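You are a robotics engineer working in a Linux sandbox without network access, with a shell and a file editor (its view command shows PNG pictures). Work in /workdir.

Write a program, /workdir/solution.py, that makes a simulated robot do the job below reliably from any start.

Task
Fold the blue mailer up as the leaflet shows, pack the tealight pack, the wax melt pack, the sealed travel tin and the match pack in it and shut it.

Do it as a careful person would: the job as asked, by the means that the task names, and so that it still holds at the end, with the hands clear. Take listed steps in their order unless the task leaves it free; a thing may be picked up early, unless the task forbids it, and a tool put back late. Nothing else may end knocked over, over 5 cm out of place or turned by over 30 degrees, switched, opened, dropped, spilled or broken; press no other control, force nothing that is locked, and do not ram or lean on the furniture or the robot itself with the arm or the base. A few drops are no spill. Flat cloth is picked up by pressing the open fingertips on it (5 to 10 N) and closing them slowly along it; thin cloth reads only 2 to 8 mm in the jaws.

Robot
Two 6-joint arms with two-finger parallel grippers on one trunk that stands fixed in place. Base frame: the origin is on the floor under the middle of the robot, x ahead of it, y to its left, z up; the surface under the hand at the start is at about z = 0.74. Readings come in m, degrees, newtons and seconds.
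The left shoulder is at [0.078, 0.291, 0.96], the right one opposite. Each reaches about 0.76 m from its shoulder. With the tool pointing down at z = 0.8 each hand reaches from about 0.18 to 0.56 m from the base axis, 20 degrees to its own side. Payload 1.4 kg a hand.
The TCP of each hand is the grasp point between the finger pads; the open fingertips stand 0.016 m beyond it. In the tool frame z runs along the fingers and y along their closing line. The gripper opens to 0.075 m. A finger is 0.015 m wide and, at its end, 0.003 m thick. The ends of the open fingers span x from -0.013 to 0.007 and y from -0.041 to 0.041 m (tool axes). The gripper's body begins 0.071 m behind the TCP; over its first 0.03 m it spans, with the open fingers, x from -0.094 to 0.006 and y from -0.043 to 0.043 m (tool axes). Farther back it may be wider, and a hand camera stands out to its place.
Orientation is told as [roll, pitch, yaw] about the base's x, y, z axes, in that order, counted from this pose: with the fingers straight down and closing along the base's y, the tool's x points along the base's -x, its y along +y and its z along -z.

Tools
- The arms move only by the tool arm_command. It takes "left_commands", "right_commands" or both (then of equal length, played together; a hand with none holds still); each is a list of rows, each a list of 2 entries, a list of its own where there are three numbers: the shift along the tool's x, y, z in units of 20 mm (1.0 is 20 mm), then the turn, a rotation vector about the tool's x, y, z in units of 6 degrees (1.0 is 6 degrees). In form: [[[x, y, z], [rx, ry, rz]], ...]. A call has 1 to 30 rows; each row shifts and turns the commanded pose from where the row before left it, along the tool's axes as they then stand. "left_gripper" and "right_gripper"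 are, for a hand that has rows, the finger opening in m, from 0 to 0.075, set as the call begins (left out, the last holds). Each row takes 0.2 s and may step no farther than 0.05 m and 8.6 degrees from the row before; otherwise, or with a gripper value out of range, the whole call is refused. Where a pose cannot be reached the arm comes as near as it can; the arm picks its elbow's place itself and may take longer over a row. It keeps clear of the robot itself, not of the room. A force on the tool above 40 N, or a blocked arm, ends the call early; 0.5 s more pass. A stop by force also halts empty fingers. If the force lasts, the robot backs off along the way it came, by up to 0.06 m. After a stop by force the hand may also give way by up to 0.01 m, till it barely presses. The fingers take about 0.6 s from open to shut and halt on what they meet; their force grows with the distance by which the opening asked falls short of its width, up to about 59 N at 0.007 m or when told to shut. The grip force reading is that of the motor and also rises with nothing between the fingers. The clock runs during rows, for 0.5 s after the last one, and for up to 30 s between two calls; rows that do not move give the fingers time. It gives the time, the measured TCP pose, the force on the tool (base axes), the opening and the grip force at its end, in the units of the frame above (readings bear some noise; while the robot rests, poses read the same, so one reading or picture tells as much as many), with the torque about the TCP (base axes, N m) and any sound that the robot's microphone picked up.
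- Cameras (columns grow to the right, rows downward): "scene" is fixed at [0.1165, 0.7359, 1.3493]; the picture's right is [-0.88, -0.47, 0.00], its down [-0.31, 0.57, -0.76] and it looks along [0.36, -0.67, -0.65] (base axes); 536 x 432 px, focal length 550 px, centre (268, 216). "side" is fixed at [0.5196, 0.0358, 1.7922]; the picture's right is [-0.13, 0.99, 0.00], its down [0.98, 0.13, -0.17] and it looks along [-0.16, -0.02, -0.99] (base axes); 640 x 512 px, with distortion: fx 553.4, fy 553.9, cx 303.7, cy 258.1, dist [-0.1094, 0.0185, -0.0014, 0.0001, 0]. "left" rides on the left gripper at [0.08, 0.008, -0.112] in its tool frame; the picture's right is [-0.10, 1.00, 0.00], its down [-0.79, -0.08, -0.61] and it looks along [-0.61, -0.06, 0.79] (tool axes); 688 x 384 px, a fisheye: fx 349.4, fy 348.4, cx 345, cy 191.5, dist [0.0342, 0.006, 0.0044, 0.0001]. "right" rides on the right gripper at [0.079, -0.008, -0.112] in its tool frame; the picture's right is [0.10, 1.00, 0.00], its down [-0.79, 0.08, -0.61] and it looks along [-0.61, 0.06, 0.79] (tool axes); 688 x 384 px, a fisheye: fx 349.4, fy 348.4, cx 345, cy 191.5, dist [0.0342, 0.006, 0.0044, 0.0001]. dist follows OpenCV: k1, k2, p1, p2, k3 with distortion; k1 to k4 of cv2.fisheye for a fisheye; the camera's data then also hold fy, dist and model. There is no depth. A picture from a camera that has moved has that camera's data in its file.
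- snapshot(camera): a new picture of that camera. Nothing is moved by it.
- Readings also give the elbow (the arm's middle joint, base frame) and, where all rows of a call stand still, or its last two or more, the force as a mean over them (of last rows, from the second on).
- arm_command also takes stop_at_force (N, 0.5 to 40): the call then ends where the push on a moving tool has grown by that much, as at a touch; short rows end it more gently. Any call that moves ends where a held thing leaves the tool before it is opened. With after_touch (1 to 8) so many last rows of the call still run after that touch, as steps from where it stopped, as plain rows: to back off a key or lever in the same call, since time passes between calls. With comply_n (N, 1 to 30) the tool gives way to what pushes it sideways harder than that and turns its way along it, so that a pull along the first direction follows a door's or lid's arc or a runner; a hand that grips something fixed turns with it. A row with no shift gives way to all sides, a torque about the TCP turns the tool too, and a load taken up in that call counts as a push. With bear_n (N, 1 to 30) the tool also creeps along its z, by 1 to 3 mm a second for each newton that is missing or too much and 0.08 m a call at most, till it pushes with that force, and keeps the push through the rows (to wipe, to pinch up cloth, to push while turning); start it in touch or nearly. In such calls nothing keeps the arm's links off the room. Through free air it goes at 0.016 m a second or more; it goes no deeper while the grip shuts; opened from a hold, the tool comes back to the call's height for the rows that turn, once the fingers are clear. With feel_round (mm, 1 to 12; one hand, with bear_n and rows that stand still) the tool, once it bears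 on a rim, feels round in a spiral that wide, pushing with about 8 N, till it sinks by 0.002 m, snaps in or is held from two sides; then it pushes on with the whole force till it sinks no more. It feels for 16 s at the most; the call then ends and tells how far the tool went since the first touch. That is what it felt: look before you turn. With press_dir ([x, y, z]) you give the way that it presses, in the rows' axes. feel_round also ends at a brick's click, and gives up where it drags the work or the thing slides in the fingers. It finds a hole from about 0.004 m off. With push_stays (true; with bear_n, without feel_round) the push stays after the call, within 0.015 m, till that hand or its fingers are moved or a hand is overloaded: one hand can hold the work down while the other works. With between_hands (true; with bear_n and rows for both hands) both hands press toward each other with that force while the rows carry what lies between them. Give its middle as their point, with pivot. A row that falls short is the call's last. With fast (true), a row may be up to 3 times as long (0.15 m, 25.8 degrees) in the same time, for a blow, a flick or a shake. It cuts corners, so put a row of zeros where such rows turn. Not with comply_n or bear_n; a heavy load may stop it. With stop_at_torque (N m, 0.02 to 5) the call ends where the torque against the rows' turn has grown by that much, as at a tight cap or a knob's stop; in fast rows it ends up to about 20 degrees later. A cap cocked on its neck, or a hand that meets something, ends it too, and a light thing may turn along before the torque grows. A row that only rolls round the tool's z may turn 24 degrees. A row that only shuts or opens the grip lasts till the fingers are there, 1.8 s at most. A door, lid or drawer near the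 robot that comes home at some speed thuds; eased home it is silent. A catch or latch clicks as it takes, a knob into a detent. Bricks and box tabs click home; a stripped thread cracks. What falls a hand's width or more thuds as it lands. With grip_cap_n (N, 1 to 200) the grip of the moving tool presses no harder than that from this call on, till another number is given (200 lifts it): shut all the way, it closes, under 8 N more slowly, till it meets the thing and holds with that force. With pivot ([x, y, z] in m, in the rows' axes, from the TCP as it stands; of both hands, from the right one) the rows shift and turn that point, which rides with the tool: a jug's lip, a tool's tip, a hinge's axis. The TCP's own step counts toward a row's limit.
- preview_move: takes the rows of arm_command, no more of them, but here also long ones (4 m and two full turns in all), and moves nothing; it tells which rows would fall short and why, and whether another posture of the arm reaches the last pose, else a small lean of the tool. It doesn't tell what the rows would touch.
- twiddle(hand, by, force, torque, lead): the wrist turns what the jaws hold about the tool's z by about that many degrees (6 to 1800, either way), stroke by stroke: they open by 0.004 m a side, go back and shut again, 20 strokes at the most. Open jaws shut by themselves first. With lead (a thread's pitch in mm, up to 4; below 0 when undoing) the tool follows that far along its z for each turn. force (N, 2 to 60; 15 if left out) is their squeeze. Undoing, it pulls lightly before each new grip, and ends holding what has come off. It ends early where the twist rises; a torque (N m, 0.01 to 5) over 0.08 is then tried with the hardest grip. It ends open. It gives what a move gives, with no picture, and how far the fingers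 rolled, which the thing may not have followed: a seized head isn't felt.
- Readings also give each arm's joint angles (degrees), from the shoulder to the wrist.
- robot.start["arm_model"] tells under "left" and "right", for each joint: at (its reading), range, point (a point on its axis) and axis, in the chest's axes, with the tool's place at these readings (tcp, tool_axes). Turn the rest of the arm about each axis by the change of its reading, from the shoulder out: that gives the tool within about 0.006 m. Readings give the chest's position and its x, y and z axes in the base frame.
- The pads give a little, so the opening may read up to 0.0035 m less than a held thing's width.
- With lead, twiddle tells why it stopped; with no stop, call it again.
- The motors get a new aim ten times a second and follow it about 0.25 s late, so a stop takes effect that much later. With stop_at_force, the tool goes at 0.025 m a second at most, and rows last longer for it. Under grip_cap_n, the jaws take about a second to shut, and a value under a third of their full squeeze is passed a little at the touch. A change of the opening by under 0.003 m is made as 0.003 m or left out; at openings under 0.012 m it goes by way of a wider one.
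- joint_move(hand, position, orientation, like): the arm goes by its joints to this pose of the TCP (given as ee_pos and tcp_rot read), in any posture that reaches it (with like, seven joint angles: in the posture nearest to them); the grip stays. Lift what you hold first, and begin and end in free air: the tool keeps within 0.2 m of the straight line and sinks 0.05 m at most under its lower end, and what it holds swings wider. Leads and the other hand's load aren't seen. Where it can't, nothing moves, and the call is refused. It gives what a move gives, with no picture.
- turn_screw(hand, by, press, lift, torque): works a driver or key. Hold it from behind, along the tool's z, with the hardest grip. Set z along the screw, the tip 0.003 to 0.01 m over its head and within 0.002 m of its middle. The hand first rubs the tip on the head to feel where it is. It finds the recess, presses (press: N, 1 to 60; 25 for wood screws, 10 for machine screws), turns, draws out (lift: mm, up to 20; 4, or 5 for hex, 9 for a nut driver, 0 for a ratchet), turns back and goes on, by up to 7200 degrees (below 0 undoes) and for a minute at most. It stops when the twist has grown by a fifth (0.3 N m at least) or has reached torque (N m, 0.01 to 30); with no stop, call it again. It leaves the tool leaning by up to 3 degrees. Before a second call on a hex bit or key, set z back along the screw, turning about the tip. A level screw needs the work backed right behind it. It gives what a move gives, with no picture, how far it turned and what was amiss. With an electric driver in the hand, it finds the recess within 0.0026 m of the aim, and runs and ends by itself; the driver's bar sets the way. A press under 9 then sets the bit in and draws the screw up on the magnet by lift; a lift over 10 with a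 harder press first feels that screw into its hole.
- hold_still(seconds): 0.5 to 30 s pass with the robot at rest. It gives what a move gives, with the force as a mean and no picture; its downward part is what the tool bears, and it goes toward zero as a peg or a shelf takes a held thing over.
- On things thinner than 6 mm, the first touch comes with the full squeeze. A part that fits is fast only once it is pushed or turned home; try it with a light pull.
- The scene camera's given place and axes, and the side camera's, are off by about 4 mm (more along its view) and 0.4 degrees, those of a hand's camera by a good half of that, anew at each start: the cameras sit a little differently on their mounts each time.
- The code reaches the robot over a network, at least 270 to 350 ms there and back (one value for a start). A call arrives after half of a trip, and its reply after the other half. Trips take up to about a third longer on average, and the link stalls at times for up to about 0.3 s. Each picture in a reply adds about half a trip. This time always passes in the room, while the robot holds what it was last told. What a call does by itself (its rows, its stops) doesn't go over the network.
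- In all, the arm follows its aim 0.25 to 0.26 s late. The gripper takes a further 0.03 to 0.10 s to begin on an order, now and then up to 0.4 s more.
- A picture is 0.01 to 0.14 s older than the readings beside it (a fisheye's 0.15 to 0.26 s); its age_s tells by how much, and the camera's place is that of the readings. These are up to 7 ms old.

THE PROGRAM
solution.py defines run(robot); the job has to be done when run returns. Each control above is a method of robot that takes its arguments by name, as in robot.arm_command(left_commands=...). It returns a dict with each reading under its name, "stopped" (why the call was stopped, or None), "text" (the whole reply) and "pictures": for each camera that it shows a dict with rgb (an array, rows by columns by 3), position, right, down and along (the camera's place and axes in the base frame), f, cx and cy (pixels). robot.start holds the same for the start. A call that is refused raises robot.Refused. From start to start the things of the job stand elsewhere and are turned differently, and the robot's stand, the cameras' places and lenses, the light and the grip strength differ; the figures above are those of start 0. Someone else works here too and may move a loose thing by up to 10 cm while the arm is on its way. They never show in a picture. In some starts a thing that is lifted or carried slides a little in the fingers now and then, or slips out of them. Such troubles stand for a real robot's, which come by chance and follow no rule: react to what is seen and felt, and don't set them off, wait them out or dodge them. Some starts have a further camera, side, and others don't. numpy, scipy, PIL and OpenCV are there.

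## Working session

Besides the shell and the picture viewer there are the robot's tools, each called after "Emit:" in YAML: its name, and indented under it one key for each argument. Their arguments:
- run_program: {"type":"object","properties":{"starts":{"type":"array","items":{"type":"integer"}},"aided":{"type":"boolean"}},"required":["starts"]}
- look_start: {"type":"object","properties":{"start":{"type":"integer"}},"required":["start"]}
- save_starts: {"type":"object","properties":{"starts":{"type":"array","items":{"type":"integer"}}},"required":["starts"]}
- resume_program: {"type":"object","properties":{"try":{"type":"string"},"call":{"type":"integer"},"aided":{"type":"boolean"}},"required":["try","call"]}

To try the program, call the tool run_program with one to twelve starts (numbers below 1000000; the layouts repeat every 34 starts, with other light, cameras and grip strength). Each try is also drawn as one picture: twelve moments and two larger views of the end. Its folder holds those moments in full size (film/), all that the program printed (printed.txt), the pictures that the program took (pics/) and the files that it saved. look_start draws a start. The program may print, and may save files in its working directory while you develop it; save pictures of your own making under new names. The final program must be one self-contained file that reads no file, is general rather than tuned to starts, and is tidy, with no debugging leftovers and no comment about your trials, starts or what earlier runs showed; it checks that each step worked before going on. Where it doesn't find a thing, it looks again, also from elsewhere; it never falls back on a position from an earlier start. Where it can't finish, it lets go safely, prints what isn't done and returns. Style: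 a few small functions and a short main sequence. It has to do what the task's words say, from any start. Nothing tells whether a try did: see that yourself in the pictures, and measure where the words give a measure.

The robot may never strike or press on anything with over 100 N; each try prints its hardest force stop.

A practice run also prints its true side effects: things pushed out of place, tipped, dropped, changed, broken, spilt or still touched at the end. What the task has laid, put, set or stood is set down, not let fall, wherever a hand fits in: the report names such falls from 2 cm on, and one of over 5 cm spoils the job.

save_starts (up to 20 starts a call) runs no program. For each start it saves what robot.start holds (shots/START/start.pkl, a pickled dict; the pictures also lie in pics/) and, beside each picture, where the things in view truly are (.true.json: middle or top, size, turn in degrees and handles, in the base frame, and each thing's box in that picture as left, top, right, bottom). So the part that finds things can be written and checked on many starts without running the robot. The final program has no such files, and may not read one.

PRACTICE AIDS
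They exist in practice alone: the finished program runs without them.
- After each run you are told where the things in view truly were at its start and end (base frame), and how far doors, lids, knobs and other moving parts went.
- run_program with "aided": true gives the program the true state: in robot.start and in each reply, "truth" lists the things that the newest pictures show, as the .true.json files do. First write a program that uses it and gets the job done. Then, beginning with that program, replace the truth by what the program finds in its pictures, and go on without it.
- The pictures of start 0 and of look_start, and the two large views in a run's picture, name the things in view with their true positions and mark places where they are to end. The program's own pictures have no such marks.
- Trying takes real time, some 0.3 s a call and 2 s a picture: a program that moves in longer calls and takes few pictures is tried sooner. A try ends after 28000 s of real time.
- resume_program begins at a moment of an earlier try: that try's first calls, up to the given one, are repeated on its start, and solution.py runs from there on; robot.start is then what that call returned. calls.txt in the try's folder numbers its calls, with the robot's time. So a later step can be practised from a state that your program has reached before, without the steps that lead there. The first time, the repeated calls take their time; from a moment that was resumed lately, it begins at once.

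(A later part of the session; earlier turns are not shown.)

```bash
cd /workdir; cat src/rig.py
```

```text
from see import *

SPRING = np.array([80, 80, 80, 10, 10, 10.0])
FLEX = np.array([0.31, 0.07, 0.03, 0.04, 0.1, 0.11])
APEX = np.array([[0.007, -0.0385, 0.0133], [0.007, 0.0385, 0.0133]])
HULL = np.array([(x, y, z) for x in (-94, 7) for y in (-45, 45) for z in (-71, -100)] + [(x, y, z) for x in (70, 102) for y in (-20, 20) for z in (-105, -135)]) / 1000
FINGER = np.array([(x, y, z) for z, slant, thick in ((17, -7, 3), (-30, -52, 17), (-75, -94, 32)) for x in (slant, 8) for y in (-1, thick)])
NAME = {'L': 'left', 'R': 'right'}
FOLDS = list(PANELS)[1:]


class Failed(Exception):
    """A step has not worked."""


class Belief:
    """A Gaussian over the arms' and cameras' errors, the mailer's place and its fold angles."""
    ARM = [0.05] * 6 + [0.004] * 3 + [0.008] * 3
    CAMERA = [0.004, 0.004, 0.007] + [0.007] * 3
    PARTS = dict(place=[0.02, 0.02, 0.1], **{name: [0.05] for name in FOLDS},
                 left=ARM, right=ARM, scene=CAMERA, side=CAMERA, jitter=[0.0006] * 3 + [0.002] * 3)
    COARSE = np.array([0.005, 0.005, 0.04] + [3.5] * len(FOLDS) + [0.03] * 42)

    def __init__(self):
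        ends = np.cumsum([len(v) for v in self.PARTS.values()])
        self.index = {k: np.arange(e - len(v), e) for (k, v), e in zip(self.PARTS.items(), ends)}
        self.x = np.zeros(ends[-1])
        self.cov = np.diag(np.concatenate(list(self.PARTS.values())) ** 2)

    def get(self, name, x=None):
        return (self.x if x is None else x)[self.index[name]]

    def reset(self, name, value, spread):
        i = self.index[name]
        self.x[i], self.cov[i], self.cov[:, i] = value, 0, 0
        self.cov[i, i] = np.square(spread)

    def loosen(self, name, spread):
        i = self.index[name]
        self.cov[i, i] += np.square(spread)

    def place(self, x=None):
        return lying(self.get('place', x))

    def angles(self, x=None):
        return {name: float(self.get(name, x)[0]) for name in FOLDS}

    def frames(self, x=None):
        return frames_of(self.place(x), self.angles(x))

    def settle(self, views, free, spread):
        """A coarse fit, by silhouettes, of what is too uncertain for its edges to be found."""
        maps, steps = [card_map(view(self.x)) for _, view in views], np.eye(len(self.x))[free] * spread

        def score(z):
            x = self.x + z @ steps
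            frames = self.frames(x)
            return sum(cover(view(x), shown, frames) for (_, view), shown in zip(views, maps)) / 40 - z @ z / 2
        z = np.zeros(len(free))
        for way in np.eye(len(free)):
            z = max((z + way * v for v in np.linspace(-3, 3, 13)), key=score)
        return self.x + climb(score, z, np.full(len(free), 0.4), 2)[1] @ steps

    def update(self, views, reaches=(14, 8, 4, 2)):
        """Fits the belief to views: (camera, function from the state to the posed picture). Gives the count of matched edge points."""
        self.reset('jitter', 0, self.PARTS['jitter'])
        sigma = np.sqrt(np.diag(self.cov))
        parts = {camera for camera, _ in views} | {'jitter', 'place'} | {f for f in FOLDS if sigma[self.index[f]] > 0.1}
        active = np.sort(np.concatenate([self.index[k] for k in parts]))
        prior = np.linalg.inv(self.cov / np.outer(sigma, sigma))
        alone = sigma / np.sqrt(np.diag(prior))
        free = active[alone[active] > self.COARSE[active]]
        x = self.settle(views, free, alone) if len(free) else self.x.copy()
        for reach in reaches:
            frames = self.frames(x)
            found = [(view, find_edges(view(x), frames, reach)) for _, view in views]
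            found = [(view, e) for view, e in found if e]
            if not found:
                return 0

            def misfit(x):
                frames = self.frames(x)
                return np.concatenate([edge_misfit(view(x), frames, e) for view, e in found])
            r0, x0 = misfit(x), x.copy()
            J = np.zeros((len(r0), len(x)))
            for i in active:
                J[:, i] = (misfit(x + np.eye(len(x))[i] * sigma[i] * 0.01) - r0) * 100
            for scale in np.geomspace(reach / 2, max(0.5, reach / 8), 8):
                r = r0 + J @ ((x - x0) / sigma)
                w = 0.25 / (1 + (r / scale) ** 2) ** 2 / max(1, scale) ** 2
                H = J.T @ (J * w[:, None]) + prior
                x = x - sigma * np.linalg.solve(H, J.T @ (w * r) + prior @ ((x - self.x) / sigma))
        self.x, self.cov = x, np.linalg.inv(H) * np.outer(sigma, sigma)
        return int((abs(misfit(x)) < 1.2).sum())

    def agreement(self, views):
        """The share of the mailer's silhouette that shows blue, less the share that shows the table."""
        pics, frames = [view(self.x) for _, view in views], self.frames()
        maps = [card_map(pic) for pic in pics]
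        return sum(cover(p, m, frames) for p, m in zip(pics, maps)) / (sum(cover(p, abs(m), frames) for p, m in zip(pics, maps)) + 1)


class Hand:
    """One arm: turns true poses and forces into commands, and readings into true poses and forces."""

    def __init__(self, rig, side):
        start = rig.robot.start
        self.rig, self.name = rig, NAME[side]
        self.kin = Kin(start['arm_model'][self.name], np.array(start['chest position']))
        self.cmd = self.read()
        self.mount = np.linalg.inv(self.cmd) @ camera_pose(start['pictures'][self.name])
        self.shift = np.zeros(3)

    def reading(self, key):
        return self.rig.last[self.name + '_' + key]

    def opening(self):
        return self.reading('grip_width') * 1000

    def read(self):
        return pose(self.reading('ee_pos'), rpy(*self.reading('tcp_rot')))

    def solve(self, T):
        q, room = self.kin.ik(T, np.radians(self.reading('joint angles'))[[0, 1, 3, 4, 5, 6]])
        if room < -20 and apart(self.kin.fk(q)[0], T)[0] > 0.004:
            raise Failed('the %s hand cannot reach that far' % self.name)
        return q

    def reaches(self, T):
        """Whether the arm can stand at T, with some room to its joints' ends and to the robot's body."""
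        hull = apply(T, HULL)
        return ((hull[:, 0] > 0.175) | (hull[:, 2] > 0.888)).all() and self.kin.ik(T)[1] > 8

    def bent(self, read):
        q = self.solve(read)
        return q + FLEX * (q - self.solve(self.cmd))

    def corrected(self, q, x=None):
        e = self.rig.belief.get(self.name, x)
        T = self.kin.fk(q + e[:6])[0]
        return pose(T[:3, 3] + e[6:9], cv2.Rodrigues(e[9:])[0] @ T[:3, :3])

    def true(self):
        return self.corrected(self.bent(self.read()))

    def command(self, T, *loads):
        """The command under which the tool stands at T while it exerts the loads: force, point, force, point ..."""
        e = self.rig.belief.get(self.name)
        q = self.solve(pose(T[:3, 3] - e[6:9], cv2.Rodrigues(-e[9:])[0] @ T[:3, :3]))
        wrench = sum((np.r_[force, np.cross(point - T[:3, 3], force)] for force, point in zip(loads[::2], loads[1::2])), np.zeros(6))
        sprung = self.kin.jac(q)[1].T @ wrench / SPRING
        sprung /= max(1, np.degrees(abs(sprung).max()) / 13)
        return self.kin.fk(q - e[:6] + (1 + FLEX) * sprung)[0]

    def push(self):
        """The force that the fingertips exert, from how far the joints are sprung."""
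        q = self.solve(self.read())
        T, J = self.kin.jac(q)
        A = J[:3].T + np.cross(J[3:].T, T[:3, :3] @ [0, 0, 0.015])
        return np.linalg.lstsq(A / SPRING[:, None], self.solve(self.cmd) - q, rcond=None)[0]

    def view(self, pic):
        q = self.bent(camera_pose(pic) @ np.linalg.inv(self.mount))
        belief, mount = self.rig.belief, pose(-self.shift) @ self.mount
        pic = dict(pic, fingers=[project(posed(pic, mount), (FINGER + (0, self.opening() / 2, 0)) * (1, s, 1) / 1000) for s in (-1, 1)])
        return lambda x: posed(pic, self.corrected(q, x) @ twist(belief.get('jitter', x)) @ mount)

    def tip_shift(self, pic):
        """Where the open fingertips stand in the hand camera's picture, as a shift of the tool."""
        pic = posed(pic, self.mount)
        tips = [find_tip(pic, uv) for uv in project(pic, APEX)]
        if any(t is None for t in tips):
            return None
        fit = least_squares(lambda m: (project(pic, APEX + m / 1000) - tips).ravel(), np.zeros(3))
        return fit.x / 1000 if abs(fit.fun).max() < 1.5 else None


class Rig:
    """Both arms and the cameras."""

    def __init__(self, robot):
        self.robot, self.last, self.belief, self.clicks = robot, robot.start, Belief(), 0
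        self.hands = {side: Hand(self, side) for side in 'LR'}
        self.fixed = [camera for camera in ('scene', 'side') if camera in robot.start['pictures']]

    def play(self, ways, grip, options):
        """One call along commanded poses. If card or an item slips from the jaws, it goes on from there."""
        call = dict(options)
        for side, way in ways.items():
            steps = [np.linalg.inv(A) @ B for A, B in zip([self.hands[side].cmd] + way, way)]
            call[NAME[side] + '_commands'] = [[(D[:3, 3] / 0.02).tolist(), (np.degrees(rotvec(D[:3, :3])) / 6).tolist()] for D in steps]
            if side in grip:
                call[NAME[side] + '_gripper'] = grip[side] / 1000
        self.last = self.robot.arm_command(**call)
        stopped = self.last['stopped']
        self.clicks += sum(line.count('click') for line in self.last['text'].split('\n') if line.startswith('heard'))
        for side, way in ways.items():
            self.hands[side].cmd = self.hands[side].read() if stopped else way[-1]
        if stopped and 'left the tool' in stopped:
            row = int(re.search(r'\d+', stopped).group())
            self.send({side: way[row - 1:] for side, way in ways.items()}, grip=grip)
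        elif stopped or 'out of reach' in self.last['text']:
            raise Failed(stopped or 'a hand could not get to its place')

    def send(self, paths, step=0.02, deg=6.0, grip=None, wait=0, **options):
        """Plays the commanded poses of both hands together, in rows of at most step and deg; grip is in mm."""
        grip = grip or {}
        paths = {h: [self.hands[h].cmd] + paths.get(h, []) for h in {*paths, *grip}}
        n = max(2, *map(len, paths.values()))
        paths = {h: p + p[-1:] * (n - len(p)) for h, p in paths.items()}
        ways = {h: [] for h in paths}
        for i in range(1, n):
            gaps = [apart(p[i - 1], p[i]) for p in paths.values()]
            k = max(1, *(int(np.ceil(max(d / step, a / deg) - 1e-6)) for d, a in gaps))
            for h, p in paths.items():
                ways[h] += [blend(p[i - 1], p[i], (j + 1) / k) for j in range(k)]
        ways = {h: w + w[-1:] * wait for h, w in ways.items()}
        for first in range(0, max(map(len, ways.values())), 30):
            self.play({h: way[first:first + 30] for h, way in ways.items()}, grip, options)

    def move(self, **options):
        """Moves the hands (L=, R=) through true poses; a tuple adds the force to push with there."""
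        paths = {h: options.pop(h) for h in 'LR' if h in options}
        paths = {h: p if isinstance(p, list) else [p] for h, p in paths.items()}
        self.send({h: [self.hands[h].command(*(a if isinstance(a, tuple) else (a,))) for a in p] for h, p in paths.items()}, **options)

    def pause(self, seconds):
        self.last = self.robot.hold_still(seconds=seconds)

    def jump(self, side, T):
        """Goes to T by the joints, which also puts an end to any doubt about the commanded pose."""
        hand = self.hands[side]
        angles = Rot.from_matrix(T[:3, :3] @ DOWN).as_euler('xyz', degrees=True)
        self.last = self.robot.joint_move(hand=hand.name, position=T[:3, 3].tolist(), orientation=angles.tolist())
        hand.cmd = hand.read() if self.last['stopped'] else T

    def view(self, camera):
        pic = self.robot.snapshot(camera=camera)['pictures'][camera]
        for hand in self.hands.values():
            if hand.name == camera:
                return camera, hand.view(pic)
        return camera, lambda x: posed(pic, camera_pose(pic) @ twist(self.belief.get(camera, x)))
```

```bash
cd /workdir; cat src/fold.py
```

```text
from rig import *

X, Y, Z = np.eye(3)
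SIGN = {'L': -1, 'R': 1}
OTHER = {'L': 'R', 'R': 'L'}
PARK = {'L': pose([0.28, 0.33, 0.93], DOWN), 'R': pose([0.28, -0.33, 0.93], DOWN)}
TIP = np.array([0.001, 0.0, 0.0153])
TRAVEL = dict(step=0.035, deg=8)
HAND_BOXES = np.array([((-28, -45, -4), (8, 45, 17)), ((-50, -53, -28), (8, 53, -4)), ((-72, -60, -50), (8, 60, -28)),
                       ((-94, -66, -200), (8, 66, -50)), ((0, -20, -138), (102, 20, -105))]) / 1000


def aim(spin=0, out=0, back=0):
    """A hand's axes in the mailer's frame: fingers down and closing along x, camera in front;
    then spun about z, and its body leant toward +y (back) and +x (out)."""
    return turn(Y, out) @ turn(X, -back) @ turn(Z, spin) @ np.array([[0, -1, 0], [-1, 0, 0], [0, 0, -1.0]])


def raised(T, mm):
    return pose(mm / 1000 * Z) @ T


class Arc:
    """The way of a fingertip that rides at a point of a panel while a crease turns."""

    def __init__(self, job, crease, point, axes, panel=None, pad=0, **bent):
        self.job, self.crease, self.point, self.axes, self.pad = job, crease, point, axes, pad
        self.panel, self.bent = panel or crease, bent

    def at(self, angle):
        return self.job.on_panel(self.panel, self.point, **self.bent, **{self.crease: angle})

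    def spoke(self, angle):
        return (self.at(angle) - self.at(angle + 180)) / 2

    def spot(self, angle, across=0.0, along=0.0, shift=(0, 0, 0)):
        force = across * unit(self.spoke(angle + 90)) - along * unit(self.spoke(angle))
        axes = self.axes(angle) if callable(self.axes) else self.axes
        return self.job.spot(self.at(angle) + shift, axes, self.pad, force)

    def felt(self, near):
        """The angle at which the fingertip stands, and how hard it turns the panel."""
        tip, force = self.job.feel(self.job.worker, self.pad)
        d = tip - self.at(near) + self.spoke(near)
        angle = near + np.degrees(np.arctan2(d @ self.spoke(near + 90), d @ self.spoke(near)))
        return angle, force @ unit(self.spoke(angle + 90))


class Job:
    """Two-handed work in the mailer's frame (mm), which may be mirrored in x."""

    def __init__(self, rig):
        self.rig, self.belief, self.holding, self.braced = rig, rig.belief, None, False
        self.items, self.room, self.latched, self.packed = {}, None, set(), set()
        self.sides('R')

    def sides(self, worker, mirror=None):
        self.worker, self.helper, self.mirror = worker, OTHER[worker], mirror or SIGN[worker]

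    def frame(self):
        return self.belief.place() @ np.diag([self.mirror, 1, 1, 1])

    def name(self, panel):
        """The panel's full name; of a pair, the one on the +x side."""
        return panel if panel in PANELS else panel + 'LR'[self.mirror > 0]

    def angle(self, panel):
        return self.belief.angles()[self.name(panel)]

    def expect(self, spread=3.0, **angles):
        for panel, angle in angles.items():
            self.belief.reset(self.name(panel), angle, spread)

    def doubt(self, spread, *panels):
        for panel in panels:
            self.belief.loosen(self.name(panel), spread)

    def on_panel(self, panel, point, **bent):
        angles = {**self.belief.angles(), **{self.name(k): v for k, v in bent.items()}}
        flip = np.array([self.mirror, 1, 1])
        return flip * apply(panel_pose(self.name(panel), angles), flip * point / 1000) * 1000

    def tip(self, pad):
        """A point of the fingertips in the tool's frame: pad is its offset along the closing line, or (toward the camera, that)."""
        x, y = pad if isinstance(pad, tuple) else (0, pad)
        return TIP + np.array([x, self.mirror * y, 0]) / 1000

    def spot(self, point, axes, pad=0, force=(0, 0, 0)):
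        """Pose, force and contact point of a hand whose fingertip is at point."""
        M = self.frame()
        P, R = apply(M, np.divide(point, 1000)), M[:3, :3] @ axes @ np.diag([1, self.mirror, 1])
        return pose(P - R @ self.tip(pad), R), M[:3, :3] @ force, P

    def feel(self, side, pad=0):
        """A fingertip's place and push."""
        hand, back = self.rig.hands[side], np.linalg.inv(self.frame())
        return apply(back @ hand.true(), self.tip(pad)) * 1000, back[:3, :3] @ hand.push()

    def help(self, spots, grip=None, **options):
        self.rig.move(**{self.helper: spots}, grip=None if grip is None else {self.helper: grip}, **options)

    def work(self, spots, grip=None, **options):
        """Moves the working hand, while a holding hand takes up its push."""
        paths = {self.worker: spots}
        if self.holding:
            T, press, P = self.holding
            if self.braced:
                paths[self.helper] = [(T, press, P, -force, point) for _, force, point in spots]
            else:
                paths[self.helper] = [(T, press - 0.5 * F * (1, 1, 0) - np.linalg.norm([*F[:2], max(F[2], 0)]) * Z, P) for _, F, _ in spots]
        self.rig.move(**paths, grip=None if grip is None else {self.worker: grip}, **options)

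    def hold(self, point, axes, press=7, above=70):
        """Pins the mailer to the table with the helping hand's closed fingertips."""
        p = np.array([*point, 4.0])
        self.help([self.spot(p + above * Z, axes)], grip=0, **TRAVEL)
        self.look(moved=0.006)
        self.holding = self.spot(p, axes, force=-press * Z)
        self.help([self.spot(p + 10 * Z, axes), self.spot(p, axes), self.holding], step=0.012)

    def pinch(self, point, axes, above=60):
        """Takes the upright front wall from above with the helping hand."""
        self.help([self.spot(np.add(point, above * Z), axes)], grip=40, **TRAVEL)
        self.look(moved=0.006)
        self.holding = self.spot(point, axes)
        self.help([self.holding], step=0.015)
        self.help([self.holding], grip=0, wait=3)
        self.expect(front=90)

    def bear(self, press):
        """Presses the pinched mailer down."""
        T, _, P = self.holding
        self.holding = T, -press * Z, P
        self.help([T, self.holding], step=0.012)

    def heel(self, degrees):
        """Lifts the pinched mailer's +x side, about the far end of its other side flap."""
        M, foot, R = self.frame(), -0.2 * X, turn(Y, -degrees)
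        self.help([self.holding[0], M @ pose(foot - R @ foot, R) @ np.linalg.inv(M) @ self.holding[0]], step=0.012)

    def let_go(self, above=70, grip=None):
        T, self.holding, self.braced = self.holding[0], None, False
        if grip:
            self.help([T], step=0.012)
            self.help([T], grip=grip, wait=2)
        self.help([T, raised(T, above)], step=0.015)

    def sweep(self, arc, start, end, across, along=0.0, stride=20):
        """Turns a panel along an arc, pushing as hard as it proves to need."""
        aimed = reached = start
        for _ in range(int((end - start) / stride) + 14):
            goal = min(end, aimed + stride, reached + stride + 5)
            self.work([arc.spot(a, across, along) for a in np.linspace(aimed, goal, 2 + int(abs(goal - aimed) / 15))[1:]], step=0.008)
            aimed = goal
            reached, across = arc.felt(aimed)
            self.expect(**{arc.crease: reached})
            if aimed == end and reached > end - 1.5:
                break
        if reached < end - 12:
            raise Failed('the %s does not fold' % arc.crease)

    def look(self, moved=0.003, cameras=('left', 'right', 'scene')):
        """Corrects the belief by pictures, and seeks farther if the mailer is not where it was thought to be."""
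        views = [self.rig.view(camera) for camera in cameras]
        for hand in NAME.values():
            self.belief.loosen(hand, [0] * 6 + [0.001] * 3 + [0.003] * 3)
        belief, fits = self.belief, []
        before = belief.x, belief.cov
        for spread in (moved, 0.035, 0.015):
            belief.x, belief.cov = before[0].copy(), before[1].copy()
            if len(fits) == 2:
                place = find_mailer([view(belief.x) for _, view in views], belief.angles())
                belief.reset('place', belief.get('place') if place is None else place, 0.001)
            belief.loosen('place', (spread, spread, min(8 * spread, 0.2)))
            matched = belief.update(views)
            fits.append((belief.agreement(views) - 0.03 * len(fits), belief.x, belief.cov))
            if matched > 60 and fits[-1][0] > 0.88:
                break
        agreement, belief.x, belief.cov = max(fits, key=lambda fit: fit[0])
        if agreement < 0.7:
            raise Failed('the mailer does not look as it should')
        return views

    def clearances(self, poses):
        """How far an open hand keeps from the standing parts of the mailer, at each of the poses."""
        rim = carried(self.belief.frames()[RIM_PANEL], RIM_POINT)
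        points = np.vstack([rim, (rim + [rim[RIM_PANEL == k].mean(0) for k in RIM_PANEL]) / 2])
        points = points[points[:, 2] > TABLE + 0.015]
        local = np.array([apply(np.linalg.inv(T), points) for T in poses])[:, :, None]
        return np.linalg.norm(local - np.clip(local, HAND_BOXES[:, 0], HAND_BOXES[:, 1]), axis=3).min((1, 2), initial=1.0)

    def way_round(self, side, T):
        """A hand's way to T through free air, which swings out to its own side where the mailer stands in between."""
        def wide(A):
            return pose(-SIGN[side] * max(0, 0.28 + SIGN[side] * A[1, 3]) * Y) @ A

        def cost(way):
            poses = [blend(A, B, s) for A, B in zip([start] + way, way) for s in np.linspace(0, 1, 2 + int(apart(A, B)[0] / 0.015))]
            return np.sum(np.maximum(0, 0.04 - self.clearances(poses)) ** 2) + 2e-4 * len(way)
        start = self.rig.hands[side].true()
        return min(([T], [wide(start), T], [wide(T), T], [wide(start), wide(T), T]), key=cost)

    def fly(self, goals, grip=None):
        self.rig.move(**{side: self.way_round(side, T) for side, T in goals.items()}, grip=grip and dict.fromkeys(goals, grip), **TRAVEL)

    def park(self, sides='LR'):
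        self.fly({side: PARK[side] for side in sides})

    def withdraw(self):
        """Lets go of everything, draws both hands back along their fingers and parks them."""
        self.holding, self.braced = None, False
        for side in (self.worker, self.helper):
            hand = self.rig.hands[side]
            T = hand.read()
            back = T @ pose(-0.07 * Z)
            for path, grip in (([T], hand.opening()), ([T], min(75, hand.opening() + 18)), ([back, raised(back, 60)], None)):
                try:
                    self.rig.send({side: path}, grip=grip and {side: grip}, step=0.012, wait=2, grip_cap_n=200)
                except Failed:
                    pass
        for side in (self.worker, self.helper):
            self.rig.jump(side, PARK[side])
```

```bash
cd /workdir; cat src/turn.py src/walls.py src/sides.py
```

```text
from items import *

SHOULDER = {'L': np.array([0.078, 0.291, TABLE]), 'R': np.array([0.078, -0.291, TABLE])}
POSTURES = (0, 0.06, 0.87, 0, 0, 0), (0.06, 0, 0.84, 30, -15, -20), (-0.03, 0.12, 0.83, 40, 0, 20), \
    (0.03, 0.02, 0.85, 10, -25, 60), (-0.04, 0, 0.86, 0, 5, 90), (0.05, 0.12, 0.82, 15, -10, 40)
NEARER, FACING = np.array([0.392, 0, -np.pi / 2]), np.array([0.42, 0, -np.pi / 2])
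EAR_FRONT, EAR_BACK, TUCK_SIDE, NOTCH = ((150, -64), (1, -1)), ((150, 64), (1, 1)), ((84, 231), (4, 3)), ((0, -111), (0, -1))


class Room:
    """Where there is room to work, judged from how the things lie at the start."""

    def __init__(self, place, items):
        rim, spots = apply(lying(place), RIM_POINT), np.array(list(items.values()))
        self.near, self.far = min(rim[:, 0].min(), spots[:, 0].min() - 0.02), rim[:, 0].max() + 0.008
        self.left, self.right = max(0.305, spots[:, 1].max()), min(-0.305, spots[:, 1].min())
        lid_left = np.cos(place[2]) > 0
        self.sideways = np.array([min(0.39, self.far - 0.219), -0.06 if lid_left else 0.06, np.radians(-8 if lid_left else -172)])

    def admits(self, T):
        """Whether a hand at T keeps off the slope of the leaflet's stand."""
        x, y, z = apply(T, HULL).T
        return ((x < self.far - 0.005 + 0.58 * (z - TABLE)) | (abs(y) > 0.33)).all()


def seek_mailer(job):
    for x, y in ((0.28, 0.33), (0.25, 0.15), (0.3, 0.45)):
        job.rig.move(**{s: pose([x, -SIGN[s] * y, 0.95], turn(Z, SIGN[s] * 100 * y) @ DOWN) for s in 'LR'}, grip=dict(L=75, R=75), **TRAVEL)
        views = [job.rig.view(camera) for camera in (*job.rig.fixed, 'left', 'right')]
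        place = find_mailer([view(job.belief.x) for _, view in views], {})
        if place is not None:
            job.belief.reset('place', place, (0.015, 0.015, 0.06))
            job.belief.update(views[:-2])
            return
    raise Failed('the mailer is nowhere to be seen')


def calibrate(job, side):
    """Learns an arm's errors from pictures of the flat blank."""
    hand, s = job.rig.hands[side], -SIGN[side]
    x, y, _ = job.belief.get('place')
    for dx, dy, z, lean, pitch, spin in POSTURES:
        T = pose([np.clip(x, 0.38, 0.45) + dx, np.clip(y, -0.07, 0.07) + s * dy, z], turn(X, -s * lean) @ turn(Y, pitch) @ turn(Z, -s * spin) @ DOWN)
        if hand.reaches(T):
            job.rig.move(**{side: T}, wait=1, **TRAVEL)
            pic = job.rig.robot.snapshot(camera=hand.name)['pictures'][hand.name]
            shift = None if hand.shift.any() else hand.tip_shift(pic)
            hand.shift = hand.shift if shift is None else shift
            job.belief.update([(hand.name, hand.view(pic))], (24, 12, 6, 3, 2))
    job.rig.move(**{side: PARK[side]}, **TRAVEL)


def survey(job):
    seek_mailer(job)
    for side in 'LR':
        calibrate(job, side)
    seek_items(job, ITEMS)
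    job.room = Room(job.belief.get('place'), job.items)


def route(job, goal):
    """Places on the mailer's way to goal that keep it off the leaflet's stand."""
    start = job.belief.get('place')
    change = goal - start
    change[2] = (change[2] + np.pi) % (2 * np.pi) - np.pi
    rim = carried(frames_of(np.eye(4), job.belief.angles())[RIM_PANEL], RIM_POINT)
    way = [start + s * change for s in np.linspace(0, 1, 2 + int(max(abs(change / (0.015, 0.015, 0.08)))))]
    return [start] + [place - X * max(0, apply(lying(place), rim[rim[:, 2] < 0.06])[:, 0].max() - job.room.far) for place in way[1:]]


def work_space(job, turning=False):
    """Discs (x, y, radius) that the mailer and the fingers will sweep."""
    room = job.room
    discs = [(*FACING[:2], 0.2)] + [(FACING[0] + dx, dy, 0.06) for dx in (-0.05, 0.03) for dy in (-0.21, 0.21)]
    if turning:
        way = route(job, room.sideways)
        discs += [(*p[:2], 0.008) for place in way[1:] for p in apply(lying(place), RIM_POINT[::2])]
        discs += [(*place[:2], 0.19) for place in way] + [(*apply(lying(room.sideways), (0, 0.27, 0))[:2], 0.06)]
        swing = np.linspace(room.sideways, NEARER, 10)
        discs += [(*apply(lying(place), (x, y, 0))[:2], 0.04) for place in swing for x in (-0.195, 0.195) for y in (-0.04, 0.04)]
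    return np.array(discs)


def finger_at(side, P):
    """A hand with its closed fingertips at P, leant as the reach asks."""
    out = (P - SHOULDER[side]) * (1, 1, 0)
    R = turn(np.cross(Z, out), -np.interp(np.linalg.norm(out), (0.4, 0.62), (0, 40))) @ turn(Z, SIGN[side] * 80) @ DOWN
    return pose(P - R @ TIP, R)


def nook_pairs(place):
    """Pairs of opposite inside corners of the blank, as (point, way out) for the left and the right hand."""
    for first, second in ((EAR_FRONT, EAR_BACK), (EAR_FRONT, TUCK_SIDE), (NOTCH, TUCK_SIDE)):
        for s in (1, -1):
            pair = [(np.array([side * x, y, 0]) / 1000, unit([side * u, v, 0])) for side, ((x, y), (u, v)) in ((s, first), (-s, second))]
            yield dict(zip('RL', sorted(pair, key=lambda nook: apply(lying(place), nook[0])[1])))


def leads(job, nooks, way):
    """How many places of the way the fingertips can lead the blank through in these corners."""
    for k, place in enumerate(way):
        tips = {side: apply(lying(place), nooks[side][0]) for side in 'LR'}
        if tips['L'][1] < tips['R'][1] + 0.08 or not all(
                P[0] > job.room.near + 0.005 and job.rig.hands[side].reaches(finger_at(side, P)) for side, P in tips.items()):
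            return k
    return len(way)


def lead_blank(job, nooks, goal):
    """Sets a fingertip in each of two corners of the blank and leads it over the table toward goal."""
    def tips(place, out=0.0, up=0.0):
        return {side: apply(lying(place), point + out * way_out + up * Z) for side, (point, way_out) in nooks.items()}

    def spots(place, out=0.0, up=0.0, squeeze=0.0, down=0.0, coming=None):
        at = tips(place, out, up)
        drag = {side: 0 if coming is None else 0.6 * down * unit(P - tips(coming)[side]) for side, P in at.items()}
        return {side: (finger_at(side, P), squeeze * unit(at[OTHER[side]] - P) - down * Z + drag[side], P) for side, P in at.items()}

    def go(stages, **options):
        job.rig.move(**{side: [stage[side] for stage in stages] for side in 'LR'}, **options)
    before = job.belief.get('place')
    go([spots(before, 0.014, 0.06)], grip=dict(L=0, R=0), **TRAVEL)
    job.look(0.006)
    way = route(job, goal)
    way = way[:leads(job, nooks, way)]
    if len(way) > 1:
        go([spots(way[0], 0.014, 0.02), spots(way[0], 0.014), spots(way[0], 0.012, 0, 0, 4), spots(way[0], 0, 0, 3.5, 4)], step=0.01)
        for k in range(0, len(way) - 1, 4):
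            end = way[k:k + 5][-1]
            go([spots(place, 0, 0, 3, 3.5, coming) for coming, place in zip(way[k:], way[k + 1:k + 5])], step=0.01)
            if max(np.linalg.norm(apply(job.rig.hands[side].true(), TIP) - P) for side, P in tips(end).items()) > 0.03:
                break
        go([spots(end, 0.003, 0, 0, 2), spots(end, 0.012, 0.006), spots(end, 0.014, 0.06)], step=0.015)
        job.belief.reset('place', end, (0.008, 0.008, 0.06))
        job.look()


def turn_blank(job):
    """Lays the flat blank with its lid to one side, where both hands can get at its walls."""
    goal = job.room.sideways
    for _ in range(9):
        way = route(job, goal)
        if (abs(way[-1] - way[0]) < (0.014, 0.02, 0.1)).all():
            return
        lead_blank(job, max(nook_pairs(way[0]), key=lambda nooks: leads(job, nooks, way)), goal)
    raise Failed('the blank does not turn')


def lay_out(job):
    clear_table(job, work_space(job, True))
    turn_blank(job)
from turn import *


def crack_lid(job, push):
    """Lifts the flat lid by a finger's friction on the tuck flap's edge, till its crease keeps a slight bend."""
    arc = Arc(job, 'lid', (0, 283, 1), aim(-90, 0, 14), panel='tuck', pad=14, tuck=6)
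    edge = np.array([0, 283.0, 0])
    job.work([job.spot(edge + (0, 12, 50), arc.axes, arc.pad)], grip=28, **TRAVEL)
    job.hold((0, 100), aim(-90, -5, -12))
    job.work([job.spot(edge + out * Y, arc.axes, arc.pad, (0, -inward, -down)) for out, inward, down in ((10, 0, 0), (9, 0, 4), (0, 1, 4), (0, push, 3))], step=0.008)
    job.work([arc.spot(a, min(a / 20, 1) * 1.2, push) for a in (6, 12, 18, 24, 30)], step=0.008, wait=1)
    job.work([arc.spot(18, 1, push - 1), arc.spot(8, 0, push / 2), arc.spot(6), arc.spot(6, shift=(0, 25, 10))], step=0.008)
    job.let_go(30)
    job.expect(5, lid=7, tuck=2)
    job.look()


def lid_gapes(job):
    return job.on_panel('tuck', (0, 283, 0))[2] > 10


def push_back_wall(job):
    """Slides the closed fingers in under the lid and pushes the back wall over."""
    job.hold((0, -10), aim(-90, -5, -38), above=30)
    rod, bend = aim(-90, 0, 45), job.angle('lid')
    job.work([job.spot((0, y, z), rod) for y, z in ((313, 28), (293, 3), (273, 3), (265, 33))], grip=0, step=0.015)
    way = [(10, 'tuck', 271, 10), (30, 'tuck', 271, 15), (50, 'tuck', 268, 18), (62, 'lid', 215, 15), (72, 'lid', 160, 9), (80, 'back', 106, 0)]
    job.work([Arc(job, 'back', (0, y, -2), aim(-90, 0, 50), panel, lid=bend + give, tuck=3).spot(a, 120 / (y - 59)) for a, panel, y, give in way], step=0.015)
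    arc = Arc(job, 'back', (0, 106, -2), lambda a: aim(-90, 0, np.interp(a, (100, 150), (50, 35))))
    job.sweep(arc, 80, 135, 3)
    job.sweep(arc, 135, 150, 7)
    job.rig.pause(6)
    job.work([arc.spot(a, max(0, (a - 100) / 10)) for a in (135, 120, 100, 85)] + [job.spot((0, 200, 70), rod)], step=0.015)
    job.let_go(30)
    job.help([job.spot((30, -190, 70), aim(-90, 0, -40))], **TRAVEL)
    job.expect(25, back=80)
    job.expect(8, lid=-5, bearL=-12, bearR=-12)
    job.look(0.006)


def raise_back(job):
    job.sides(*(('L', 1) if np.cos(job.room.sideways[2]) > 0 else ('R', -1)))
    for push in (7, 9, 6, 11):
        if not lid_gapes(job):
            crack_lid(job, push)
    if not lid_gapes(job):
        raise Failed('the lid does not lift')
    push_back_wall(job)
    if job.angle('back') < 60:
        raise Failed('the back wall does not stand')


def tipped(job, degrees, above=0):
    """A hand that straddles the tuck flap while the mailer is tipped about its back crease."""
    crease = np.array([0, 59.0, 0])
    point = crease + turn(X, -degrees) @ (job.on_panel('tuck', (0, 255, 1)) + above * Z - crease)
    return job.spot(point, turn(X, -degrees * 0.6) @ aim(-90, -40, 0))


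def slip_under_front(job, rod):
    """Tips the mailer backward by its lid, lays the closed fingers under the front wall and lowers it onto them."""
    job.help([job.spot((0, 170, 260), aim(-90, -40, 10)), tipped(job, 0, 60)], grip=45, **TRAVEL)
    job.help([tipped(job, a) for a in (0, 10, 20, 30, 38)], step=0.015)
    job.work([job.spot((68, y, z), rod) for y, z in ((-149, 43), (-129, 3), (-104, 3))], grip=0, deg=8)
    job.help([tipped(job, a) for a in (30, 20, 10, 4)] + [tipped(job, 4, 60)], step=0.015)
    job.help([job.spot((-40, 40, 265), aim(-90, -35, 0)), job.spot((-50, 0, 200), aim(-105, -25, -5))], grip=0, **TRAVEL)
    job.expect(8, front=15)
    job.doubt(8, 'back', 'lid')


def raise_front(job):
    job.sides(job.helper, job.mirror)
    rod = aim(-90, 0, -45)
    slip_under_front(job, rod)
    job.hold((-20, 22), aim(-105, -12, -6), 18, above=90)
    arc = Arc(job, 'front', (68, -105, -2), lambda a: aim(-90, np.interp(a, (20, 80), (0, 16)), np.interp(a, (100, 150), (-45, -42))))
    job.sweep(arc, 10, 130, 5, stride=30)
    job.sweep(arc, 130, 147, 6, 2)
    job.work([arc.spot(a, max(0, (a - 100) / 10)) for a in (135, 120, 100, 85)] + [job.spot((60, -170, 70), rod)], step=0.015)
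    job.let_go(90)
    job.expect(25, front=80)
    job.expect(8, fearL=-8, fearR=-8)
    job.look()
    if job.angle('front') < 60:
        raise Failed('the front wall does not stand')


def carry(job, goal):
    """Drags the pinched mailer to a new place."""
    T, _, P = job.holding
    way = route(job, goal)
    moves = [lying(place) @ np.linalg.inv(job.belief.place()) for place in way]
    job.holding = moves[-1] @ T, np.zeros(3), apply(moves[-1], P)
    job.help([raised(move @ T, 8) for move in moves] + [job.holding], step=0.015)
    job.belief.reset('place', way[-1], (0.006, 0.006, 0.05))


def face_robot(job):
    """Turns the mailer so that its front wall is toward the robot."""
    job.park(job.worker)
    grasps = [((x, -58, 25), aim(-90, out, back)) for x, out, back in ((-30, -20, 0), (-10, -8, 0), (-45, -30, 0), (-45, -30, 10), (0, 0, 0))]
    job.pinch(*next((g for g in grasps if job.rig.hands[job.helper].reaches(job.spot(*g)[0])), grasps[0]))
    carry(job, NEARER)
    job.let_go(60, grip=40)
    job.expect(8, front=82)
    job.look()
from walls import *

GRASP = (-50, -58, 25), aim(-90, -30, 0)


def stand_by(job, side):
    s = 1 if side == job.worker else -1
    job.rig.move(**{side: job.spot((170 * s, -40, 110), aim(60 * s, 30 * s, 0))}, **TRAVEL)


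def hand_over(job, worker):
    """Sets one hand to work, while the other holds the mailer down by its front wall."""
    if job.holding and job.worker == worker:
        return
    if job.holding:
        job.let_go(70, grip=40)
    job.sides(worker)
    stand_by(job, worker)
    job.pinch(*GRASP)
    job.bear(10)


def fold_ear(job, ear):
    if ear == 'fear':
        arc, start, end = Arc(job, ear, (132, -72, -5), aim(90, 32, 0)), -25, 158
    else:
        lean = (0, 30, 90), (43, 40, 36), (-10, -30, -20)
        arc, start, end = Arc(job, ear, (134, 74, -5), lambda a: aim(*(np.interp(a, (10, 60, 100), v) for v in lean)), back=86), -50, 170
    job.work([arc.spot(start, shift=(45, 0, 50)), arc.spot(start)], grip=0, **TRAVEL)
    job.sweep(arc, start, 145, 2, stride=60)
    job.work([arc.spot(end, 2.5)], step=0.008)
    job.rig.pause(2.5)
    job.work([arc.spot(a) for a in (120, 90, 60)] + [arc.spot(60, shift=(45, 0, 50))], step=0.02)
    job.expect(25, **{ear: 92})
    job.look()


def fold_ears(job):
    for worker in (job.worker, job.helper):
        for ear in ('bear', 'fear'):
            for _ in range(2):
                if job.belief.angles()[ear + worker] < 55:
                    hand_over(job, worker)
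                    fold_ear(job, ear)
            if job.belief.angles()[ear + worker] < 55:
                raise Failed('an ear does not stay in')


def right_back(job):
    """Stands the back wall upright, with the open jaws astride the wing's root."""
    def jaws(x, y, push=0.0):
        return job.spot((x, y, 80), turn(X, -10) @ aim(92, 56, 0), (0, -37.5), -push * Y)
    astride = job.on_panel('wing', (98, 165, 0))[1] + 35
    job.work([jaws(150, astride), jaws(98, astride)], grip=75, **TRAVEL)
    job.work([jaws(98, 78), jaws(98, job.on_panel('wing', (98, 140, -1), back=92)[1], 1.5)], step=0.008, wait=4)
    job.work([jaws(98, 85), jaws(160, 85)], step=0.015)
    job.expect(4, back=86)
    job.doubt(4, 'lid')
    job.look()


def side_spot(job, x, z, lean, pad=0, force=(0, 0)):
    return job.spot((x, -15, z), aim(0, lean, np.interp(lean, (0, 30, 45), (-28, -25, 0))), pad, (force[0], 0, force[1]))


def roll_side(job):
    """Lifts a side flap from below, and rolls it over the ears between the open jaws."""
    def under(outer, roll, reach, lean, pad, force):
        return side_spot(job, *job.on_panel('inner', (reach, 0, -2), outer=outer, top=roll, inner=roll)[::2], lean, pad, force)
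    job.work([side_spot(job, 265, 50, 45)], grip=0, **TRAVEL)
    job.heel(12)
    job.rig.move(**{job.worker: [side_spot(job, x, 10, 45) for x in (240, 185)]})
    job.bear(16)
    job.work([under(20, 4, 192, 45, 0, (-2, 1.5)), under(40, 7, 192, 45, 0, (-2, 1.5))], step=0.015)
    job.expect(8, outer=40, top=8, inner=7)
    job.look(0.005)
    stages = (55, 10, 194, 42, (-2, 1)), (80, 14, 194, 35, (-2, 0)), (90, 25, 192, 30, (-2, -1)), (90, 37, 190, 28, (-1, -2))
    job.work([under(*stage, 23, force) for *stage, force in stages], grip=46, step=0.015)
    job.work([side_spot(job, *stage, 23, (0, -3)) for stage in ((55, 63, 28), (53, 50, 15), (52, 38, 5), (52, 30, 0))], step=0.008)
    job.work([side_spot(job, 79, 24, 0, 0, (0, -2))], grip=32, step=0.004)
    job.work([side_spot(job, 80, 14, 0, 0, (0, -4))], step=0.006)


def latch_side(job):
    """Squeezes the double wall shut and pushes it down till its tabs click into the base. Tells whether they did."""
    clicks = job.rig.clicks
    job.work([side_spot(job, 88, 12, 0)], grip=0, wait=4)
    for opening, down in ((7, 18), (8, 18), (6, 26)):
        if job.rig.clicks < clicks + 2:
            job.work([side_spot(job, 90, 14, 0)], grip=14, wait=1)
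            job.work([side_spot(job, 90, 14, 0)], grip=opening, wait=2)
            job.work([side_spot(job, 90, 12, 0, 0, (0, -down))], step=0.008, wait=1)
            job.work([side_spot(job, 90, 12, 0)], step=0.008)
    job.work([side_spot(job, 90, 12, 0)], grip=35, wait=2)
    job.work([side_spot(job, 90, 80, 0), side_spot(job, 120, 110, 10)])
    return job.rig.clicks >= clicks + 2


def fold_sides(job):
    for worker in (job.worker, job.helper):
        if worker in job.latched:
            continue
        hand_over(job, worker)
        if not job.latched:
            carry(job, FACING)
            job.bear(10)
            job.look()
            right_back(job)
        roll_side(job)
        if not latch_side(job):
            raise Failed('a side wall does not click home')
        job.latched.add(worker)
        job.expect(1, outer=90, top=80, inner=99, fear=90, bear=90, front=90, back=89)
        job.look()
    job.let_go(70, grip=40)
```

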